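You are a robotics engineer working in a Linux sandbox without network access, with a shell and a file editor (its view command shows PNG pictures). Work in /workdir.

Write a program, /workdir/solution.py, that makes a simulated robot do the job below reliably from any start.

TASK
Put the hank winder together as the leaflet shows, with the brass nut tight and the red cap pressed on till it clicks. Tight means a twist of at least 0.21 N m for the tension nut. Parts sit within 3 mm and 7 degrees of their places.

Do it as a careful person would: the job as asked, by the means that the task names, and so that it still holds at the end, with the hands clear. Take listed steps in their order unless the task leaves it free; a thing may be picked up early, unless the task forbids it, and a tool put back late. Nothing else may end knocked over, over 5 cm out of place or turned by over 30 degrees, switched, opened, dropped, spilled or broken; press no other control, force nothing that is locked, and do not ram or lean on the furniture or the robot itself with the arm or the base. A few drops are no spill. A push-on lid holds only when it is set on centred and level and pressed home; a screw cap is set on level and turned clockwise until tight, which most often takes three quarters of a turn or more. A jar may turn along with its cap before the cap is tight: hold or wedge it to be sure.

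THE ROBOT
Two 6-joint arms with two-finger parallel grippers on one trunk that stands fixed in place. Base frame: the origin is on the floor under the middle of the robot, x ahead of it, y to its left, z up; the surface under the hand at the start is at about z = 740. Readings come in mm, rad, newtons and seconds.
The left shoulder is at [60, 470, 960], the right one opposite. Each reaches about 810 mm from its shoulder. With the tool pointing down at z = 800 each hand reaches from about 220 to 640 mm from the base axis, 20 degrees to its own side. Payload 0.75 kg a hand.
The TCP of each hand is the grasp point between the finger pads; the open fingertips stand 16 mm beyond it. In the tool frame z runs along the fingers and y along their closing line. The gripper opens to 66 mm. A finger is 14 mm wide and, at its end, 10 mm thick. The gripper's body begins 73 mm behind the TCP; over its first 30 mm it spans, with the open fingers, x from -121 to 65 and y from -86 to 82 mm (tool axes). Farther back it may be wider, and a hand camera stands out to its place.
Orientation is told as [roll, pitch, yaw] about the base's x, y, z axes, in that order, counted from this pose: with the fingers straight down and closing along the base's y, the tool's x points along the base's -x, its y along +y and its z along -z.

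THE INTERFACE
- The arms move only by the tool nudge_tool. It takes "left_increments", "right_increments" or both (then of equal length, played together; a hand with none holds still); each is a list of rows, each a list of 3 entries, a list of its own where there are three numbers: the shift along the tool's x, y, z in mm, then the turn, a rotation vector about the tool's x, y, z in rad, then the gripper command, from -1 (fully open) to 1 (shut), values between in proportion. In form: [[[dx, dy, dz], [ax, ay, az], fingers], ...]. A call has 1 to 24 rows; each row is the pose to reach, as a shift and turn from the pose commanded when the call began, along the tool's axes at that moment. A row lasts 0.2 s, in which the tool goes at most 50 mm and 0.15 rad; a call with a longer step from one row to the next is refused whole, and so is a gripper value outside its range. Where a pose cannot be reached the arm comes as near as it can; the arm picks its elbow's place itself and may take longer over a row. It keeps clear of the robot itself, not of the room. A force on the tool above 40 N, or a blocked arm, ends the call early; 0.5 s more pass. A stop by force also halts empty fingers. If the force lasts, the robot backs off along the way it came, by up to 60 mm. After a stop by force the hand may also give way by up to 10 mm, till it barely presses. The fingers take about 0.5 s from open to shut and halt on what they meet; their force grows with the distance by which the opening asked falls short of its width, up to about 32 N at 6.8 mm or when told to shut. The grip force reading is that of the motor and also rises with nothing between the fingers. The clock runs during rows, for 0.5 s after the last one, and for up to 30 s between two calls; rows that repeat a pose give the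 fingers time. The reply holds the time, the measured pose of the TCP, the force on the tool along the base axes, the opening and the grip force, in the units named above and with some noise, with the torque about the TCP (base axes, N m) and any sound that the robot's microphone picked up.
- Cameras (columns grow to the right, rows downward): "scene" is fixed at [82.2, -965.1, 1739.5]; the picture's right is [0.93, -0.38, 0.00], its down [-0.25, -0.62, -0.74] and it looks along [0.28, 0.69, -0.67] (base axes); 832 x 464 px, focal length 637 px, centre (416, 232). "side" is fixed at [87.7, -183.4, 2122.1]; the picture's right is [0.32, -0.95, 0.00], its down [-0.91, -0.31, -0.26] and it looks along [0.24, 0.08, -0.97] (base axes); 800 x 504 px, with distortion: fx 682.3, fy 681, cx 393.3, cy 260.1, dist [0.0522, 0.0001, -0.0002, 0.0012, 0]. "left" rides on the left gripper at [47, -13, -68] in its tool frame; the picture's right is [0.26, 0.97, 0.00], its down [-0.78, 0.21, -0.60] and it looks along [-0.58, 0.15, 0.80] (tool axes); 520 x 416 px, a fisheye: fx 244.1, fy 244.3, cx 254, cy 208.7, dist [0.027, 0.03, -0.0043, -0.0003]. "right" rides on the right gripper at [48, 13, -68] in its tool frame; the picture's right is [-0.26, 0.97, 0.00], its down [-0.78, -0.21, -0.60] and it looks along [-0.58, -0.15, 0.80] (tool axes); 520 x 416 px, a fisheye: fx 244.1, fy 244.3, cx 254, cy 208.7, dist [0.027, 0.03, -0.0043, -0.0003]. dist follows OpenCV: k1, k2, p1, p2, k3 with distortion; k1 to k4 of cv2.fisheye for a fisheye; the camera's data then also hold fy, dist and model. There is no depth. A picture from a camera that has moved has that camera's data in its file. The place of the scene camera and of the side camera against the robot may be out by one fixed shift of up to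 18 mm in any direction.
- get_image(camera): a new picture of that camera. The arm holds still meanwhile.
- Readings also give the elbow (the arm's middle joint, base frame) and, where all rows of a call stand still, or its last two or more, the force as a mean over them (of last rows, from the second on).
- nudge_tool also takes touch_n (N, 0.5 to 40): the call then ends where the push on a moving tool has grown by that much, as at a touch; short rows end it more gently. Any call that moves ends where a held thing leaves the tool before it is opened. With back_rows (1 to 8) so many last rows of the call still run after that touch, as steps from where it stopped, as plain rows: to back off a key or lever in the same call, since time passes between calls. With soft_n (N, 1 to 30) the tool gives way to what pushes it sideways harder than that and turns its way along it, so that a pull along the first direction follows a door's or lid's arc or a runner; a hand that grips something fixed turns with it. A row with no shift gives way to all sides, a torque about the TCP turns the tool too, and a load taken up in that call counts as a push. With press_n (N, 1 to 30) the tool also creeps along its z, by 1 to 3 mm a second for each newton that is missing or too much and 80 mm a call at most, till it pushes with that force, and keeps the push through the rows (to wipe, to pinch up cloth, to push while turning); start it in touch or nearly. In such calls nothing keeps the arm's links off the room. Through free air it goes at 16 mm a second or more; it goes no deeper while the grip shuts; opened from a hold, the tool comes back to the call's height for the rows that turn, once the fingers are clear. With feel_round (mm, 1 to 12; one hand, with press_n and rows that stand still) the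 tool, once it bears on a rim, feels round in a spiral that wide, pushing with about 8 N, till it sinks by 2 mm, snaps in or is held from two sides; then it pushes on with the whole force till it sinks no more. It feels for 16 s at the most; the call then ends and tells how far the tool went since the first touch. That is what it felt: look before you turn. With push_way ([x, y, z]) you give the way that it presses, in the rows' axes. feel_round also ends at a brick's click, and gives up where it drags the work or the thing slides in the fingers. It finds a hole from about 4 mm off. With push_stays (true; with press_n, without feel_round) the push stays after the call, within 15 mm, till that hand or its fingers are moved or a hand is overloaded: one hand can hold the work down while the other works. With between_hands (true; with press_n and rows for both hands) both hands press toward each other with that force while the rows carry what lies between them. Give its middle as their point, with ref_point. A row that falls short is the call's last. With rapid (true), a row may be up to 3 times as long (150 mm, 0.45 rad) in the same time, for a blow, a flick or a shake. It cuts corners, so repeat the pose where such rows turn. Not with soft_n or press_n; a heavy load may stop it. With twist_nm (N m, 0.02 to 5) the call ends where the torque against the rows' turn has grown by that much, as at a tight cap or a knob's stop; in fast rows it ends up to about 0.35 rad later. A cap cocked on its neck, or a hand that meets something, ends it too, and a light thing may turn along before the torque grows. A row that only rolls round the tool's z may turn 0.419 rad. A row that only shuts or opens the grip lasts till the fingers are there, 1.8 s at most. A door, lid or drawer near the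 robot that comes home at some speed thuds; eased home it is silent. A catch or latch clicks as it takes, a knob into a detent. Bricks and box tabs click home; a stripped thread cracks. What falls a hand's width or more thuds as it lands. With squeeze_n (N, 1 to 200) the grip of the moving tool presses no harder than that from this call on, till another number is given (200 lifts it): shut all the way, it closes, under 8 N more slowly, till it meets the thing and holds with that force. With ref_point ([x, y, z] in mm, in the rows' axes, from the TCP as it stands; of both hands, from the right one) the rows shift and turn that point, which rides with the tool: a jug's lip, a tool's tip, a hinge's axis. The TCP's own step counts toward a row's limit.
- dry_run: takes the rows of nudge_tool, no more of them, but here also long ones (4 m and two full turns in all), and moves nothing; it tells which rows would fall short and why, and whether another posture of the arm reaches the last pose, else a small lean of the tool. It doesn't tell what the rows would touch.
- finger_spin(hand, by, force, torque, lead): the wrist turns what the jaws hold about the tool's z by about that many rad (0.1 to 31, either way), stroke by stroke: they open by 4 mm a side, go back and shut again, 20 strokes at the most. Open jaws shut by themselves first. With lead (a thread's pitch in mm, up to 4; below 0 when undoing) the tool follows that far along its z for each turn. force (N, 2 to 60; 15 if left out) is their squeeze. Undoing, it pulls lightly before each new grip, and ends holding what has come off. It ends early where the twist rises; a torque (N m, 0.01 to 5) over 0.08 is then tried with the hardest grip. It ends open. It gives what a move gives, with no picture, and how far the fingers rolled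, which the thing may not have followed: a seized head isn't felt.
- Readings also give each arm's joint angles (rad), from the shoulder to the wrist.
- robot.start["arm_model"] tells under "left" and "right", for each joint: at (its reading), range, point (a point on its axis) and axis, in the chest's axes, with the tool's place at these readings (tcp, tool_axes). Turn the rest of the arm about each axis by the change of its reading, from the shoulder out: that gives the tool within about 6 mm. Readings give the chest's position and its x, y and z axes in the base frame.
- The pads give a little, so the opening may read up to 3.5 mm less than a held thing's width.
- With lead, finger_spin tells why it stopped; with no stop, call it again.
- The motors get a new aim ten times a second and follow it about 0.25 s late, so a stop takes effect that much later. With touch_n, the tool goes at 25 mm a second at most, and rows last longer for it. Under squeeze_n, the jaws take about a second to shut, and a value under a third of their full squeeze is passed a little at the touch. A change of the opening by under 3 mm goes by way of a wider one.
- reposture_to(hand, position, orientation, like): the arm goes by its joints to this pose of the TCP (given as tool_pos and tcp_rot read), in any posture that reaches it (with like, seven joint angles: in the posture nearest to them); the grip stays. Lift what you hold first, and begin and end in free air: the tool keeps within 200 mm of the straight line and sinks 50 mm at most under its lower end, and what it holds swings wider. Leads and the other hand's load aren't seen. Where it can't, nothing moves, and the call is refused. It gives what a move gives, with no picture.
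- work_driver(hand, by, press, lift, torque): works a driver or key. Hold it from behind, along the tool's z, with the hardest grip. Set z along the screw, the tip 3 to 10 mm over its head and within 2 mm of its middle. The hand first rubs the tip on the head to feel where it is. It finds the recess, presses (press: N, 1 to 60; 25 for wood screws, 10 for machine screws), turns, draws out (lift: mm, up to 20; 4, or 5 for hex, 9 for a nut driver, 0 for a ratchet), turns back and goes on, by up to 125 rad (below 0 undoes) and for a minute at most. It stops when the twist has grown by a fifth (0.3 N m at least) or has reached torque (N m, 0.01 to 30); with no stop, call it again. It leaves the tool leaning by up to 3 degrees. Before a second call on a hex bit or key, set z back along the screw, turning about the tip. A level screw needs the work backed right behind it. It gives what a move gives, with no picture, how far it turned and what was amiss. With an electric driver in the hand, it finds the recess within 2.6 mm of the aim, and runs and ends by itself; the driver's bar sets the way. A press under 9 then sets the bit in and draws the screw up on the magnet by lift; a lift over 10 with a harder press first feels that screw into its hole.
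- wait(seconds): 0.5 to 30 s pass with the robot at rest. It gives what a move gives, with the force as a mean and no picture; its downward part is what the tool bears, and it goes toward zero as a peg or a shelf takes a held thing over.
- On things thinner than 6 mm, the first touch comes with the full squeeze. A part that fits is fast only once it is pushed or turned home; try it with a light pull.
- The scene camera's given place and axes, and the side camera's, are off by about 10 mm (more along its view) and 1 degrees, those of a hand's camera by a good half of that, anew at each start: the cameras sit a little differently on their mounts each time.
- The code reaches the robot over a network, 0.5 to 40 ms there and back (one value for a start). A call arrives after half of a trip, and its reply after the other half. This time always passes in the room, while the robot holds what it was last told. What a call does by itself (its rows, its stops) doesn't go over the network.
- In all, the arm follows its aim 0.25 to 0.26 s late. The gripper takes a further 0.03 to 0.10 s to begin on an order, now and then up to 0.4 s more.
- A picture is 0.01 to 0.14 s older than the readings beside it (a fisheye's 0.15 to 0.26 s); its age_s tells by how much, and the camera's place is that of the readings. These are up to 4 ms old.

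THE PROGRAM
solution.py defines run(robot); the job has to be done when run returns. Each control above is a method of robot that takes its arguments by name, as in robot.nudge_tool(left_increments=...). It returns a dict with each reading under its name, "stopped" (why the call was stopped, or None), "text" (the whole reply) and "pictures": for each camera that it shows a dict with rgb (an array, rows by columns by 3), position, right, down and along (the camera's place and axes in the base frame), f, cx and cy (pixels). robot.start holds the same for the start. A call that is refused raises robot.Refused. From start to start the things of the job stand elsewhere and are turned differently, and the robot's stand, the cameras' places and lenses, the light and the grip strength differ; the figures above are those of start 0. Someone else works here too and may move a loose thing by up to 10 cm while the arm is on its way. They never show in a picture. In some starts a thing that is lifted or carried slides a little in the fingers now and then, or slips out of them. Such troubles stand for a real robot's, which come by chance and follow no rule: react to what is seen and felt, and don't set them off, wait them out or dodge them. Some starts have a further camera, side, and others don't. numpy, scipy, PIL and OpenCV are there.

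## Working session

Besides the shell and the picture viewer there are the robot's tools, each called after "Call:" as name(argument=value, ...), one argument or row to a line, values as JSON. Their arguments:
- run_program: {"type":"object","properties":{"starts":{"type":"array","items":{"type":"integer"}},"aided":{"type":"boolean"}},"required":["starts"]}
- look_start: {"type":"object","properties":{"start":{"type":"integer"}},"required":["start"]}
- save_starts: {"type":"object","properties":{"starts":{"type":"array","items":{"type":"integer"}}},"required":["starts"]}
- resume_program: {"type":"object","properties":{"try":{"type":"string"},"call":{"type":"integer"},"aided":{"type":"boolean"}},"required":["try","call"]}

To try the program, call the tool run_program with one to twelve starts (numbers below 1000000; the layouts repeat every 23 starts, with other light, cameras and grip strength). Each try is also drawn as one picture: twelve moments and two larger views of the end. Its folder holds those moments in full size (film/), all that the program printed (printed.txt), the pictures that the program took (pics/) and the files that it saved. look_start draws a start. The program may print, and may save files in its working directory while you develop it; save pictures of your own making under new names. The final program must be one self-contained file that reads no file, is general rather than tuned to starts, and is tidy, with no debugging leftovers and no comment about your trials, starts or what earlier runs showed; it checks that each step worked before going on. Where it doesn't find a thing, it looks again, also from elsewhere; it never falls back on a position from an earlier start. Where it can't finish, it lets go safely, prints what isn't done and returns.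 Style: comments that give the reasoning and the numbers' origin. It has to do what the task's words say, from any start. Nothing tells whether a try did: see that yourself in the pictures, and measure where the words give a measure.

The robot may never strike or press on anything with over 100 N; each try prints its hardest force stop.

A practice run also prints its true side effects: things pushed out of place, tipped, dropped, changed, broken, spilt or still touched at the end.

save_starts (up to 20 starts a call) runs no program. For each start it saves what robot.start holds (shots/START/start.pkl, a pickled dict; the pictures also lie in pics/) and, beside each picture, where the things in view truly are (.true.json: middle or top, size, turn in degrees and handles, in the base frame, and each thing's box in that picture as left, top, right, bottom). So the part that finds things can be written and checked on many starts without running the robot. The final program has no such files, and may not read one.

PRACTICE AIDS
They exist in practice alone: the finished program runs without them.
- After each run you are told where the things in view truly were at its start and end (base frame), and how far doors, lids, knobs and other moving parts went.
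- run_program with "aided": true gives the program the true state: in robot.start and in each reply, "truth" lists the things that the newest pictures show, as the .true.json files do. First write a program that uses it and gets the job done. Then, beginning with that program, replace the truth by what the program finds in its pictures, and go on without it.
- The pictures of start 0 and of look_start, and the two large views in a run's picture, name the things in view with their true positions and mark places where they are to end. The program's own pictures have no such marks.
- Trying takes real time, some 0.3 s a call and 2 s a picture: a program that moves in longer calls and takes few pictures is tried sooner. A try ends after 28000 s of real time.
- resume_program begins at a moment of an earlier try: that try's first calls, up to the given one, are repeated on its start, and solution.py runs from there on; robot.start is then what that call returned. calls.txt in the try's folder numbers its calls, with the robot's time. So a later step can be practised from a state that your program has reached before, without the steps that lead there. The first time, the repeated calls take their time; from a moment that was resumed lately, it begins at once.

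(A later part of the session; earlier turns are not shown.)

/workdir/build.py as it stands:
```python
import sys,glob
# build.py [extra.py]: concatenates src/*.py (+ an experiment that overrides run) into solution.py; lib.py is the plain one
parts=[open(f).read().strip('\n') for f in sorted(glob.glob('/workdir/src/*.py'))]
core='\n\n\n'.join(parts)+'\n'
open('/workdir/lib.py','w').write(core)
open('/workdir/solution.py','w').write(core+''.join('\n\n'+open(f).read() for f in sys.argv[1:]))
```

Call:
run_program(
  starts=[2004,2007,2010,2011,2013,2014,2015,2016,2017,2018,2020,2021],
  aided=false,
)

```text
start 2004: the program ran to its end; ended at 1367 s after 845 calls; force stops 0; side effects: none; picture: runs/032_start2004/film.png
truly, at the start (base frame, mm): cork drag washer middle [310.0, -3.0, 746.0], turned -175.0 degrees; feed spool middle [470.0, 101.0, 769.0], turned 119.0 degrees; tension cone middle [614.0, 55.0, 757.0], turned -54.0 degrees; line guide middle [566.0, 23.0, 782.0], turned -90.0 degrees; arm bush middle [306.0, 162.0, 753.0], turned 88.0 degrees; winding arm middle [453.0, 243.0, 764.0], turned -105.0 degrees; hank peg middle [300.0, 121.0, 773.0], turned -96.0 degrees; hank peg middle [609.0, -52.0, 773.0], turned 92.0 degrees; tension nut middle [522.0, 179.0, 758.0], turned 119.0 degrees; spindle cap middle [345.0, 67.0, 758.0], turned 73.0 degrees; winder parts board middle [476.0, 148.0, 752.0], turned -90.0 degrees; winder base middle [460.0, -215.0, 787.0], turned -90.0 degrees
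truly, at the end (base frame, mm): cork drag washer middle [460.0, -100.0, 760.0], turned -78.0 degrees; feed spool middle [460.0, -100.0, 786.0], turned -103.0 degrees; tension cone middle [460.0, -100.0, 814.0], turned 152.0 degrees; line guide middle [460.0, -163.0, 787.0], turned -91.0 degrees; arm bush middle [460.0, -280.0, 768.0], turned -163.0 degrees; winding arm middle [460.0, -280.0, 790.0], turned -91.0 degrees; hank peg middle [459.0, -344.0, 816.0], turned -136.0 degrees; hank peg middle [460.0, -215.0, 816.0], turned -14.0 degrees; tension nut middle [460.0, -100.0, 831.0], turned 46.0 degrees; spindle cap middle [460.0, -280.0, 808.0], turned 36.0 degrees; yellow beaded hook middle [377.0, -508.0, 756.0], turned -82.0 degrees; yellow rig braid middle [390.0, -613.0, 750.0]; blue beaded hook middle [462.0, -526.0, 756.0], turned -96.0 degrees; yellow lead weight middle [396.0, -697.0, 757.0], turned -104.0 degrees; blue rig braid middle [470.0, -628.0, 750.0]; rig parts board middle [470.0, -625.0, 747.0], turned -90.0 degrees
The winder is put together.
pics 90 cpu 44 mem 328 fitted 10

start 2007: the program ran to its end; ended at 1561 s after 932 calls; force stops 0; side effects: none; picture: runs/032_start2007/film.png
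truly, at the start (base frame, mm): cork drag washer middle [547.0, -62.0, 755.0], turned -98.0 degrees; feed spool middle [686.0, 106.0, 765.0], turned -2.0 degrees; tension cone middle [361.0, 275.0, 748.0], turned -154.0 degrees; line guide middle [610.0, -30.0, 782.0], turned -90.0 degrees; arm bush middle [546.0, 45.0, 763.0], turned -45.0 degrees; winding arm middle [523.0, 125.0, 757.0], turned -169.0 degrees; hank peg middle [579.0, 198.0, 782.0], turned 67.0 degrees; hank peg middle [471.0, 202.0, 782.0], turned 86.0 degrees; tension nut middle [459.0, 55.0, 758.0], turned 154.0 degrees; spindle cap middle [390.0, -89.0, 751.0], turned -3.0 degrees; winder parts board middle [520.0, 95.0, 752.0], turned -90.0 degrees; winder base middle [510.0, -265.0, 787.0], turned -90.0 degrees
truly, at the end (base frame, mm): cork drag washer middle [508.0, -149.0, 760.0], turned -98.0 degrees; feed spool middle [509.0, -149.0, 786.0], turned 46.0 degrees; tension cone middle [509.0, -150.0, 814.0], turned -148.0 degrees; line guide middle [509.0, -213.0, 787.0], turned -90.0 degrees; arm bush middle [509.0, -329.0, 768.0], turned -85.0 degrees; winding arm middle [509.0, -329.0, 790.0], turned 90.0 degrees; hank peg middle [510.0, -265.0, 816.0], turned 16.0 degrees; hank peg middle [509.0, -394.0, 816.0], turned 36.0 degrees; tension nut middle [508.0, -149.0, 831.0], turned 112.0 degrees; spindle cap middle [510.0, -329.0, 808.0], turned -37.0 degrees; yellow beaded hook middle [427.0, -558.0, 756.0], turned -82.0 degrees; blue beaded hook middle [513.0, -575.0, 756.0], turned -96.0 degrees; yellow rig braid middle [441.0, -663.0, 750.0]; winder base middle [509.0, -264.0, 787.0], turned -90.0 degrees; blue rig braid middle [521.0, -678.0, 750.0]; yellow lead weight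 middle [446.0, -747.0, 757.0], turned -104.0 degrees
The winder is put together.
pics 94 cpu 45 mem 285 fitted 10

start 2010: the program ran to its end; ended at 1524 s after 921 calls; force stops 0; side effects: none; picture: runs/032_start2010/film.png
truly, at the start (base frame, mm): cork drag washer middle [314.0, 118.0, 751.0], turned 62.0 degrees; feed spool middle [422.0, 364.0, 769.0], turned 101.0 degrees; tension cone middle [694.0, 241.0, 748.0], turned 111.0 degrees; line guide middle [560.0, 70.0, 782.0], turned -90.0 degrees; arm bush middle [517.0, 125.0, 763.0], turned -161.0 degrees; winding arm middle [431.0, 186.0, 762.0], turned 95.0 degrees; hank peg middle [506.0, 380.0, 773.0], turned -113.0 degrees; hank peg middle [592.0, 112.0, 782.0], turned 6.0 degrees; tension nut middle [305.0, 203.0, 755.0], turned 97.0 degrees; spindle cap middle [586.0, 386.0, 751.0], turned 176.0 degrees; winder base middle [460.0, -165.0, 787.0], turned -90.0 degrees; winder parts board middle [470.0, 195.0, 752.0], turned -90.0 degrees
truly, at the end (base frame, mm): cork drag washer middle [460.0, -50.0, 760.0], turned -22.0 degrees; feed spool middle [461.0, -50.0, 786.0], turned 85.0 degrees; tension cone middle [460.0, -50.0, 814.0], turned 91.0 degrees; line guide middle [460.0, -113.0, 787.0], turned -90.0 degrees; arm bush middle [460.0, -230.0, 768.0], turned 138.0 degrees; winding arm middle [460.0, -230.0, 790.0], turned 90.0 degrees; hank peg middle [461.0, -165.0, 816.0], turned -165.0 degrees; hank peg middle [460.0, -295.0, 816.0], turned -74.0 degrees; tension nut middle [460.0, -50.0, 831.0], turned -97.0 degrees; spindle cap middle [460.0, -230.0, 808.0], turned 178.0 degrees; yellow beaded hook middle [377.0, -458.0, 756.0], turned -82.0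 degrees; yellow rig braid middle [390.0, -563.0, 750.0]; blue beaded hook middle [462.0, -476.0, 756.0], turned -96.0 degrees; yellow lead weight middle [396.0, -647.0, 757.0], turned -104.0 degrees; blue rig braid middle [470.0, -578.0, 750.0]; rig parts board middle [470.0, -575.0, 747.0], turned -90.0 degrees
The winder is put together.
pics 99 cpu 53 mem 292 fitted 10

start 2011: the program ran to its end; ended at 1243 s after 786 calls; force stops 0; side effects: none; picture: runs/032_start2011/film.png
truly, at the start (base frame, mm): cork drag washer middle [368.0, 143.0, 755.0], turned -90.0 degrees; feed spool middle [554.0, 113.0, 768.0], turned 104.0 degrees; tension cone middle [504.0, 20.0, 757.0], turned -20.0 degrees; line guide middle [492.0, -92.0, 782.0], turned -91.0 degrees; arm bush middle [388.0, 65.0, 763.0], turned 154.0 degrees; winding arm middle [555.0, -139.0, 754.0], turned -83.0 degrees; hank peg middle [453.0, 42.0, 782.0], turned -35.0 degrees; hank peg middle [306.0, -32.0, 782.0], turned -142.0 degrees; tension nut middle [361.0, 7.0, 758.0], turned 141.0 degrees; spindle cap middle [565.0, 238.0, 749.0], turned -117.0 degrees; winder base middle [410.0, -315.0, 787.0], turned -90.0 degrees; winder parts board middle [405.0, 35.0, 752.0], turned -91.0 degrees; winder leaflet middle [730.0, -43.0, 873.0], turned -81.0 degrees
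truly, at the end (base frame, mm): cork drag washer middle [410.0, -200.0, 760.0], turned 178.0 degrees; feed spool middle [409.0, -200.0, 786.0], turned -67.0 degrees; tension cone middle [410.0, -200.0, 814.0], turned -173.0 degrees; line guide middle [410.0, -263.0, 787.0], turned -92.0 degrees; arm bush middle [410.0, -380.0, 768.0], turned -45.0 degrees; winding arm middle [410.0, -380.0, 790.0], turned -89.0 degrees; hank peg middle [412.0, -445.0, 816.0], turned -115.0 degrees; hank peg middle [409.0, -315.0, 816.0], turned -175.0 degrees; tension nut middle [410.0, -200.0, 831.0], turned 72.0 degrees; spindle cap middle [410.0, -380.0, 808.0], turned 162.0 degrees; yellow beaded hook middle [327.0, -608.0, 756.0], turned -82.0 degrees; blue beaded hook middle [412.0, -626.0, 756.0], turned -96.0 degrees; winder base middle [410.0, -315.0, 787.0], turned -90.0 degrees; yellow rig braid middle [340.0, -713.0, 750.0]; red beaded hook middle [509.0, -612.0, 756.0], turned -76.0 degrees; blue rig braid middle [420.0, -728.0, 750.0]
The winder is put together.
pics 85 cpu 39 mem 290 fitted 10

start 2013: the program ran to its end; ended at 1246 s after 781 calls; force stops 1, the hardest at 40 N; side effects: none; picture: runs/032_start2013/film.png
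truly, at the start (base frame, mm): cork drag washer middle [423.0, -17.0, 755.0], turned -105.0 degrees; feed spool middle [615.0, 253.0, 769.0], turned -25.0 degrees; tension cone middle [559.0, -121.0, 748.0], turned 15.0 degrees; line guide middle [585.0, -28.0, 782.0], turned -87.0 degrees; arm bush middle [585.0, 79.0, 763.0], turned -153.0 degrees; winding arm middle [303.0, -27.0, 748.0], turned -91.0 degrees; hank peg middle [387.0, 241.0, 782.0], turned -166.0 degrees; hank peg middle [497.0, -11.0, 782.0], turned -79.0 degrees; tension nut middle [415.0, 80.0, 758.0], turned 103.0 degrees; spindle cap middle [311.0, 227.0, 749.0], turned -61.0 degrees; winder base middle [460.0, -265.0, 787.0], turned -90.0 degrees; winder parts board middle [490.0, 93.0, 752.0], turned -87.0 degrees
truly, at the end (base frame, mm): cork drag washer middle [460.0, -150.0, 760.0], turned 105.0 degrees; feed spool middle [460.0, -150.0, 786.0], turned 161.0 degrees; tension cone middle [459.0, -150.0, 814.0], turned -140.0 degrees; line guide middle [460.0, -212.0, 787.0], turned -90.0 degrees; arm bush middle [460.0, -330.0, 768.0], turned 157.0 degrees; winding arm middle [460.0, -329.0, 790.0], turned -91.0 degrees; hank peg middle [459.0, -394.0, 816.0], turned 142.0 degrees; hank peg middle [461.0, -264.0, 816.0], turned -132.0 degrees; tension nut middle [460.0, -150.0, 831.0], turned 60.0 degrees; spindle cap middle [460.0, -330.0, 808.0], turned -103.0 degrees; yellow beaded hook middle [377.0, -558.0, 756.0], turned -82.0 degrees; blue beaded hook middle [462.0, -576.0, 756.0], turned -96.0 degrees; yellow rig braid middle [390.0, -663.0, 750.0]; winder base middle [460.0, -265.0, 787.0], turned -90.0 degrees; blue rig braid middle [470.0, -678.0, 750.0]; rig parts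 board middle [470.0, -675.0, 747.0], turned -90.0 degrees
The winder is put together.
pics 82 cpu 38 mem 302 fitted 10

start 2014: the program ran to its end; ended at 1268 s after 802 calls; force stops 0; side effects: none; picture: runs/032_start2014/film.png
truly, at the start (base frame, mm): cork drag washer middle [471.0, 259.0, 755.0], turned -159.0 degrees; feed spool middle [583.0, 245.0, 769.0], turned 40.0 degrees; tension cone middle [367.0, 89.0, 757.0], turned -107.0 degrees; line guide middle [560.0, -30.0, 782.0], turned -90.0 degrees; arm bush middle [297.0, 188.0, 753.0], turned 90.0 degrees; winding arm middle [488.0, 88.0, 762.0], turned 72.0 degrees; hank peg middle [650.0, 172.0, 773.0], turned 176.0 degrees; hank peg middle [645.0, 121.0, 773.0], turned -131.0 degrees; tension nut middle [349.0, -40.0, 758.0], turned 91.0 degrees; spindle cap middle [367.0, 29.0, 758.0], turned 112.0 degrees; winder parts board middle [470.0, 95.0, 752.0], turned -90.0 degrees; winder base middle [460.0, -265.0, 787.0], turned -90.0 degrees
truly, at the end (base frame, mm): cork drag washer middle [460.0, -150.0, 760.0], turned 81.0 degrees; feed spool middle [460.0, -150.0, 786.0], turned -173.0 degrees; tension cone middle [459.0, -150.0, 814.0], turned -152.0 degrees; line guide middle [460.0, -213.0, 787.0], turned 90.0 degrees; arm bush middle [460.0, -330.0, 768.0], turned 75.0 degrees; winding arm middle [460.0, -330.0, 790.0], turned 90.0 degrees; hank peg middle [459.0, -265.0, 816.0], turned 106.0 degrees; hank peg middle [460.0, -395.0, 816.0], turned 135.0 degrees; tension nut middle [460.0, -150.0, 831.0], turned 58.0 degrees; spindle cap middle [460.0, -330.0, 808.0], turned 69.0 degrees; yellow beaded hook middle [377.0, -558.0, 756.0], turned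 -82.0 degrees; blue beaded hook middle [462.0, -576.0, 756.0], turned -96.0 degrees; yellow rig braid middle [390.0, -663.0, 750.0]; winder base middle [460.0, -265.0, 787.0], turned -90.0 degrees; blue rig braid middle [470.0, -678.0, 750.0]; rig parts board middle [470.0, -675.0, 747.0], turned -90.0 degrees
The winder is put together.
pics 88 cpu 43 mem 306 fitted 10

start 2015: the program ran to its end; ended at 1585 s after 971 calls; force stops 0; side effects: none; picture: runs/032_start2015/film.png
truly, at the start (base frame, mm): cork drag washer middle [470.0, 165.0, 755.0], turned -33.0 degrees; feed spool middle [338.0, 352.0, 769.0], turned -98.0 degrees; tension cone middle [607.0, 146.0, 757.0], turned -96.0 degrees; line guide middle [560.0, 70.0, 782.0], turned -90.0 degrees; arm bush middle [303.0, 241.0, 754.0], turned -131.0 degrees; winding arm middle [551.0, 313.0, 764.0], turned -20.0 degrees; hank peg middle [373.0, 234.0, 782.0], turned -60.0 degrees; hank peg middle [625.0, 214.0, 773.0], turned 25.0 degrees; tension nut middle [322.0, 3.0, 749.0], turned -32.0 degrees; spindle cap middle [291.0, 143.0, 749.0], turned -103.0 degrees; winder parts board middle [470.0, 195.0, 752.0], turned -90.0 degrees; winder base middle [460.0, -165.0, 787.0], turned -90.0 degrees
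truly, at the end (base frame, mm): cork drag washer middle [460.0, -50.0, 760.0], turned -77.0 degrees; feed spool middle [461.0, -50.0, 786.0], turned 43.0 degrees; tension cone middle [460.0, -50.0, 814.0], turned -21.0 degrees; line guide middle [460.0, -113.0, 787.0], turned -91.0 degrees; arm bush middle [460.0, -230.0, 768.0], turned 172.0 degrees; winding arm middle [460.0, -230.0, 790.0], turned 89.0 degrees; hank peg middle [459.0, -294.0, 816.0], turned -89.0 degrees; hank peg middle [461.0, -164.0, 816.0], turned -32.0 degrees; tension nut middle [460.0, -50.0, 831.0], turned -57.0 degrees; spindle cap middle [460.0, -230.0, 808.0], turned 87.0 degrees; yellow beaded hook middle [377.0, -458.0, 756.0], turned -82.0 degrees; yellow rig braid middle [390.0, -563.0, 750.0]; blue beaded hook middle [462.0, -476.0, 756.0], turned -96.0 degrees; yellow lead weight middle [396.0, -647.0, 757.0], turned -104.0 degrees; blue rig braid middle [470.0, -578.0, 750.0]; rig parts board middle [470.0, -575.0, 747.0], turned -90.0 degrees
The winder is put together.
pics 112 cpu 61 mem 307 fitted 10

start 2016: the program ran to its end; ended at 1229 s after 741 calls; force stops 0; side effects: none; picture: runs/032_start2016/film.png
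truly, at the start (base frame, mm): cork drag washer middle [502.0, -153.0, 746.0], turned -49.0 degrees; feed spool middle [566.0, 204.0, 760.0], turned 40.0 degrees; tension cone middle [345.0, 198.0, 757.0], turned 98.0 degrees; line guide middle [483.0, -76.0, 782.0], turned -90.0 degrees; arm bush middle [341.0, -53.0, 763.0], turned 6.0 degrees; winding arm middle [432.0, 113.0, 761.0], turned 71.0 degrees; hank peg middle [338.0, 111.0, 782.0], turned -92.0 degrees; hank peg middle [285.0, -111.0, 782.0], turned -166.0 degrees; tension nut middle [619.0, -113.0, 749.0], turned 48.0 degrees; spindle cap middle [510.0, 50.0, 758.0], turned 169.0 degrees; winder parts board middle [392.0, 48.0, 752.0], turned -90.0 degrees; winder base middle [410.0, -315.0, 787.0], turned -90.0 degrees
truly, at the end (base frame, mm): cork drag washer middle [409.0, -200.0, 760.0], turned -72.0 degrees; feed spool middle [409.0, -200.0, 786.0], turned -73.0 degrees; tension cone middle [410.0, -200.0, 814.0], turned -4.0 degrees; line guide middle [410.0, -263.0, 787.0], turned -90.0 degrees; arm bush middle [410.0, -380.0, 768.0], turned -18.0 degrees; winding arm middle [409.0, -380.0, 790.0], turned 90.0 degrees; hank peg middle [409.0, -444.0, 816.0], turned -106.0 degrees; hank peg middle [410.0, -314.0, 816.0], turned 164.0 degrees; tension nut middle [410.0, -200.0, 831.0], turned 53.0 degrees; spindle cap middle [410.0, -380.0, 808.0], turned 121.0 degrees; yellow beaded hook middle [327.0, -608.0, 756.0], turned -82.0 degrees; blue beaded hook middle [412.0, -626.0, 756.0], turned -96.0 degrees; winder base middle [410.0, -315.0, 787.0], turned -90.0 degrees; yellow rig braid middle [340.0, -713.0, 750.0]; red beaded hook middle [509.0, -612.0, 756.0], turned -76.0 degrees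; blue rig braid middle [420.0, -728.0, 750.0]
The winder is put together.
pics 85 cpu 42 mem 297 fitted 10

start 2017: the program ran to its end; ended at 1289 s after 785 calls; force stops 0; side effects: none; picture: runs/032_start2017/film.png
truly, at the start (base frame, mm): cork drag washer middle [391.0, -135.0, 754.0], turned 39.0 degrees; feed spool middle [629.0, 194.0, 769.0], turned 134.0 degrees; tension cone middle [349.0, 205.0, 748.0], turned -85.0 degrees; line guide middle [616.0, -91.0, 782.0], turned -91.0 degrees; arm bush middle [399.0, 70.0, 763.0], turned -55.0 degrees; winding arm middle [575.0, -3.0, 757.0], turned -86.0 degrees; hank peg middle [402.0, 247.0, 773.0], turned 59.0 degrees; hank peg middle [342.0, 5.0, 773.0], turned -34.0 degrees; tension nut middle [651.0, -133.0, 758.0], turned -173.0 degrees; spindle cap middle [487.0, 201.0, 758.0], turned -59.0 degrees; winder parts board middle [529.0, 36.0, 752.0], turned -91.0 degrees
truly, at the end (base frame, mm): cork drag washer middle [510.0, -200.0, 760.0], turned -22.0 degrees; feed spool middle [510.0, -200.0, 786.0], turned -107.0 degrees; tension cone middle [510.0, -200.0, 814.0], turned 133.0 degrees; line guide middle [510.0, -263.0, 787.0], turned 90.0 degrees; arm bush middle [510.0, -380.0, 768.0], turned -87.0 degrees; winding arm middle [510.0, -380.0, 790.0], turned -91.0 degrees; hank peg middle [510.0, -445.0, 816.0], turned 51.0 degrees; hank peg middle [511.0, -315.0, 816.0], turned -65.0 degrees; tension nut middle [510.0, -200.0, 831.0], turned -134.0 degrees; spindle cap middle [510.0, -380.0, 808.0], turned -106.0 degrees; yellow beaded hook middle [427.0, -608.0, 756.0], turned -82.0 degrees; blue beaded hook middle [513.0, -625.0, 756.0], turned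 -96.0 degrees; winder base middle [510.0, -315.0, 787.0], turned -90.0 degrees; yellow rig braid middle [441.0, -713.0, 750.0]
The winder is put together.
pics 87 cpu 41 mem 282 fitted 10

start 2018: the program ran to its end; ended at 1420 s after 854 calls; force stops 0; side effects: none; picture: runs/032_start2018/film.png
truly, at the start (base frame, mm): cork drag washer middle [517.0, -48.0, 746.0], turned -131.0 degrees; feed spool middle [530.0, 329.0, 766.0], turned -116.0 degrees; tension cone middle [474.0, 59.0, 757.0], turned 95.0 degrees; line guide middle [510.0, 20.0, 782.0], turned -90.0 degrees; arm bush middle [636.0, 252.0, 754.0], turned 146.0 degrees; winding arm middle [426.0, 275.0, 761.0], turned -98.0 degrees; hank peg middle [363.0, 266.0, 782.0], turned 5.0 degrees; hank peg middle [274.0, 159.0, 773.0], turned 55.0 degrees; tension nut middle [313.0, 306.0, 758.0], turned -162.0 degrees; spindle cap middle [379.0, 66.0, 758.0], turned -93.0 degrees; winder base middle [410.0, -215.0, 787.0], turned -90.0 degrees; winder parts board middle [420.0, 145.0, 752.0], turned -90.0 degrees; winder leaflet middle [742.0, -30.0, 873.0], turned -93.0 degrees
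truly, at the end (base frame, mm): cork drag washer middle [409.0, -100.0, 760.0], turned -167.0 degrees; feed spool middle [410.0, -100.0, 786.0], turned 156.0 degrees; tension cone middle [410.0, -100.0, 814.0], turned 161.0 degrees; line guide middle [410.0, -163.0, 787.0], turned -89.0 degrees; arm bush middle [410.0, -280.0, 768.0], turned 93.0 degrees; winding arm middle [410.0, -280.0, 790.0], turned 90.0 degrees; hank peg middle [409.0, -215.0, 816.0], turned -77.0 degrees; hank peg middle [410.0, -345.0, 816.0], turned 77.0 degrees; tension nut middle [409.0, -100.0, 831.0], turned 124.0 degrees; spindle cap middle [410.0, -280.0, 808.0], turned -92.0 degrees; yellow beaded hook middle [327.0, -508.0, 756.0], turned -82.0 degrees; blue beaded hook middle [412.0, -526.0, 756.0], turned -96.0 degrees; yellow rig braid middle [341.0, -613.0, 750.0]; blue rig braid middle [421.0, -628.0, 750.0]; rig parts board middle [420.0, -625.0, 747.0], turned -90.0 degrees; red beaded hook middle [509.0, -512.0, 756.0], turned -76.0 degrees
The winder is put together.
pics 96 cpu 46 mem 234 fitted 10

start 2020: the program ran to its end; ended at 1507 s after 942 calls; force stops 0; side effects: none; picture: runs/032_start2020/film.png
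truly, at the start (base frame, mm): cork drag washer middle [520.0, -17.0, 752.0], turned -112.0 degrees; feed spool middle [640.0, 296.0, 760.0], turned 12.0 degrees; tension cone middle [373.0, 89.0, 757.0], turned -53.0 degrees; line guide middle [495.0, 37.0, 782.0], turned -88.0 degrees; arm bush middle [289.0, 3.0, 763.0], turned 130.0 degrees; winding arm middle [387.0, 236.0, 765.0], turned 90.0 degrees; hank peg middle [276.0, 337.0, 773.0], turned -162.0 degrees; hank peg middle [594.0, 202.0, 773.0], turned -15.0 degrees; tension nut middle [608.0, 78.0, 749.0], turned 84.0 degrees; spindle cap middle [336.0, -68.0, 749.0], turned -178.0 degrees; winder parts board middle [400.0, 159.0, 752.0], turned -88.0 degrees; winder base middle [410.0, -215.0, 787.0], turned -90.0 degrees
truly, at the end (base frame, mm): cork drag washer middle [410.0, -100.0, 760.0], turned -34.0 degrees; feed spool middle [410.0, -100.0, 786.0], turned -108.0 degrees; tension cone middle [409.0, -100.0, 814.0], turned -172.0 degrees; line guide middle [409.0, -163.0, 787.0], turned -89.0 degrees; arm bush middle [409.0, -281.0, 768.0], turned 98.0 degrees; winding arm middle [410.0, -280.0, 790.0], turned -91.0 degrees; hank peg middle [408.0, -346.0, 816.0], turned -34.0 degrees; hank peg middle [411.0, -216.0, 816.0], turned 43.0 degrees; tension nut middle [409.0, -100.0, 831.0], turned 11.0 degrees; spindle cap middle [410.0, -280.0, 808.0], turned 158.0 degrees; yellow beaded hook middle [327.0, -508.0, 756.0], turned -82.0 degrees; blue beaded hook middle [412.0, -526.0, 756.0], turned -96.0 degrees; yellow rig braid middle [340.0, -613.0, 750.0]; blue rig braid middle [420.0, -628.0, 750.0]; rig parts board middle [420.0, -625.0, 747.0], turned -90.0 degrees; red beaded hook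 middle [509.0, -512.0, 756.0], turned -76.0 degrees
The winder is put together.
pics 89 cpu 43 mem 233 fitted 10

start 2021: the program ran to its end; ended at 1701 s after 993 calls; force stops 1, the hardest at 40 N; side effects: none; picture: runs/032_start2021/film.png
truly, at the start (base frame, mm): cork drag washer middle [306.0, 146.0, 746.0], turned -57.0 degrees; feed spool middle [410.0, 281.0, 766.0], turned 170.0 degrees; tension cone middle [544.0, 21.0, 757.0], turned -136.0 degrees; line guide middle [560.0, -30.0, 782.0], turned -90.0 degrees; arm bush middle [426.0, 186.0, 763.0], turned -94.0 degrees; winding arm middle [624.0, 255.0, 756.0], turned -170.0 degrees; hank peg middle [462.0, 80.0, 782.0], turned 81.0 degrees; hank peg middle [639.0, 185.0, 773.0], turned -71.0 degrees; tension nut middle [311.0, 246.0, 749.0], turned 40.0 degrees; spindle cap middle [608.0, 47.0, 758.0], turned 30.0 degrees; winder parts board middle [470.0, 95.0, 752.0], turned -90.0 degrees; winder base middle [460.0, -265.0, 787.0], turned -90.0 degrees
truly, at the end (base frame, mm): cork drag washer middle [460.0, -149.0, 760.0], turned -125.0 degrees; feed spool middle [460.0, -150.0, 786.0], turned 76.0 degrees; tension cone middle [459.0, -150.0, 814.0], turned -84.0 degrees; line guide middle [460.0, -213.0, 787.0], turned -90.0 degrees; arm bush middle [459.0, -330.0, 768.0], turned -163.0 degrees; winding arm middle [459.0, -330.0, 790.0], turned -90.0 degrees; hank peg middle [459.0, -394.0, 816.0], turned 104.0 degrees; hank peg middle [460.0, -265.0, 816.0], turned 134.0 degrees; tension nut middle [459.0, -150.0, 831.0], turned -41.0 degrees; spindle cap middle [460.0, -330.0, 808.0], turned 4.0 degrees; yellow beaded hook middle [377.0, -558.0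, 756.0], turned -82.0 degrees; blue beaded hook middle [462.0, -576.0, 756.0], turned -96.0 degrees; yellow rig braid middle [390.0, -663.0, 750.0]; winder base middle [460.0, -265.0, 787.0], turned -90.0 degrees; blue rig braid middle [470.0, -678.0, 750.0]; rig parts board middle [470.0, -675.0, 747.0], turned -90.0 degrees
The winder is put together.
pics 117 cpu 65 mem 302 fitted 10
```

```bash
cd /workdir; grep -E 'PRINT|DRAG|UNSEEN|NOT SEEN|DOUBT|NONE|FINGERTIPS|heard: (pop|thud)|force|left the' runs/032_*/say.txt | grep -v 'put together\|PRINT pics' | sed 's/runs.032_start//; s/.say.txt//' | cut -c1-170; grep -h ' plate ' runs/032_*/say.txt | awk '{printf "%s ", $4}'
```

```text
2007:372 664 ! r  8 : the held thing left the tool
2010:201 367 PRINT The spool: not where it was: spool.
2013:407 701 ! r  4 : the force on the tool passed its limit at 40 N 
2016:450 775 ! r  8 : the held thing left the tool
2016:450 775 PRINT The bush: it is not between the fingers.
2018:495 851 PRINT The bush: not where it was: bush.
2020:331 548 PRINT The nut: not where it was: nut.
2020:910 1461 ! r heard: pop
2020:933 1490 FINGERTIPS True
2021:356 645 PRINT The nut: not where it was: nut.
2021:500 879 ! r  4 : the force on the tool passed its limit at 40 N 
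2021:653 1116 PRINT The winding arm: not where it was: winding arm.
2021:744 1276 PRINT The red cap: not where it was: red cap.
0 1 0 1 0 1 0 1 0 1 0 1 0 1 0 1 0 1 0 1 0 1 0 1 
```

```bash
cd /workdir && cat tr.sh; for r in "2013 395 412" "2021 490 505"; do set -- $r; awk -v a=$2 -v b=$3 '$1>=a-12 && $1<=b+6' runs/032_start$1/say.txt | cut -c1-170; sh tr.sh 032_start$1 $(($2+7)) $(($3-2)) 230; echo; done
```

```text
#!/bin/bash
awk -v a=$2 -v b=$3 '$1+0>=a && $1+0<=b' runs/$1/trace.txt | sed 's/  */ /g; s/\[ /[/g; s/ \]/]/g; s/; the commanded pose is now the measured one//g; s/(the readings[^)]*)//' | cut -c1-${4:-200}
394 680 base 42 True [1.  0.6 0.3]
394 680 SEEN nut 42 
394 680 screw True [6, 6, 1, 1, 9, 9, 12, 12, 3, 3, 9, 9, 8, 8, 19, 'T', 32, 44, 43, 48, 47, '=0.43 w 30.1 30.5']
397 686 MOVE 43 line guide [588.6 -28.8 774.6] tilt 6 r lean 40 z 38 cost 3.9 relay tilt 0
405 698  miss [-0.3  0.3 -0.2]
407 701 ! r  4 : the force on the tool passed its limit at 40 N 
408 703 took w 10.9
412 712  inhand 44 [-0.4  0.2  0.4] tilt -1.0 
418 719   lower set_down 2.5 from [-0.2 -1.2 12.5] to [ 0.  -1.7  2.4] F 8
402 695.5 r 6 [581.6 -35.8 799.1] F [7. 8.2 4.] w 26.7 q [0.85 1.18 0.63 -0.68 0.97 -2.08] 
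403 696.4 r 2 [582.2 -37.1 795.5] F [3.9 5.4 4.9] w 26.7 q [0.84 1.18 0.64 -0.68 0.97 -2.08] 
404 697.3 r 2 [581.5 -37.9 791.2] F [-13.3 -18.2 5.2] w 26.7 q [0.84 1.19 0.63 -0.68 0.97 -2.09] 
405 698.3 r 2 [581.6 -36.9 791.6] F [-23.9 -27.4 5.8] w 26.7 q [0.85 1.19 0.62 -0.68 0.97 -2.09] 
406 699.4 r 3 {'squeeze_n': 200} [580.1 -35.2 791.4] F [-12. -12.9 4.3] w 11.0 q [0.85 1.19 0.62 -0.68 0.97 -2.09] 
407 700.6 r 8 [579.1 -35.6 796.5] F [-19.7 -21.9 3.2] w 11.0 q [0.85 1.18 0.63 -0.68 0.98 -2.09] stopped in row 4 (right hand): the force on the tool passed its limit at 40 N 
408 702.8 r 8 [582.5 -34.7 822.8] F [7.5 8.1 -8.1] w 10.9 q [0.85 1.13 0.64 -0.66 0.99 -2.12] 
409 708.2 r 24 [398.1 -44.3 902.4] F [12.4 23.3 -3.] w 10.9 q [1.11 0.85 0.89 -0.62 1.58 -1.35] 
410 711.4 r 13 [362.8 -49.1 820.8] F [1.6 4.1 4.1] w 10.9 q [1.17 0.96 0.97 -0.6 1.55 -1.04] 

482 850 SEEN nut 56 
482 850 screw True [0, 0, 10, 10, 9, 9, 13, 13, 5, 5, 6, 6, 7, 7, 'T', 12, 15, 13, 7, 8, 16, 30, 33, 44, 47, 53, '=0.41 w 30.4 30.2']
488 861 MOVE 58 line guide [563.  -32.9 775.1] tilt 0 r lean 35 z 30 cost 3.3 relay tilt 0
497 874  miss [-0.2 -0.4 -0.8]
499 877 took w 11.2
500 879 ! r  4 : the force on the tool passed its limit at 40 N 
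506 894  inhand 59 [-0.8 -0.4  1.4] tilt -0.2 
497 873.9 r 2 [555.1 -35.6 785.8] F [4.2 4.9 4.8] w 25.8 q [0.84 1.06 0.86 -0.54 0.84 -2.09] 
498 875.1 r 3 {'squeeze_n': 200} [554.3 -35. 785.2] F [-3.5 -3.8 5.4] w 11.2 q [0.84 1.06 0.86 -0.53 0.84 -2.09] 
499 877.2 r 8 [550.7 -37.2 795.] F [11.5 12. -17.2] w 11.2 q [0.84 1.04 0.85 -0.51 0.89 -2.12] 
500 878.6 r 24 [546.9 -41.6 796.] F [-2.5 -2.7 0.6] w 11.2 q [0.84 1.04 0.84 -0.49 0.94 -2.14] stopped in row 4 (right hand): the force on the tool passed its limit at 40 N 
501 880.3 r 6 [549.7 -38.6 829.8] F [2.6 1.8 -8.9] w 11.2 q [0.84 0.99 0.83 -0.48 0.96 -2.17] 
502 885.7 r 24 [454. -32.5 873.4] F [18.7 26.6 -3.7] w 11.2 q [0.99 0.86 0.92 -0.49 1.28 -1.73] 
503 891.1 r 24 [349. -34.2 854.9] F [2.2 5.4 5.2] w 11.2 q [1.18 0.9 0.94 -0.54 1.58 -1.1] 
```

```bash
cd /workdir && python build.py && cp solution.py bak/solution_033.py && grep -c "" solution.py && grep -n "open(\|pickle\|say(" solution.py | head; python -m pyflakes solution.py 2>&1 | head
```

```text
2372
python3.13: No module named pyflakes
```

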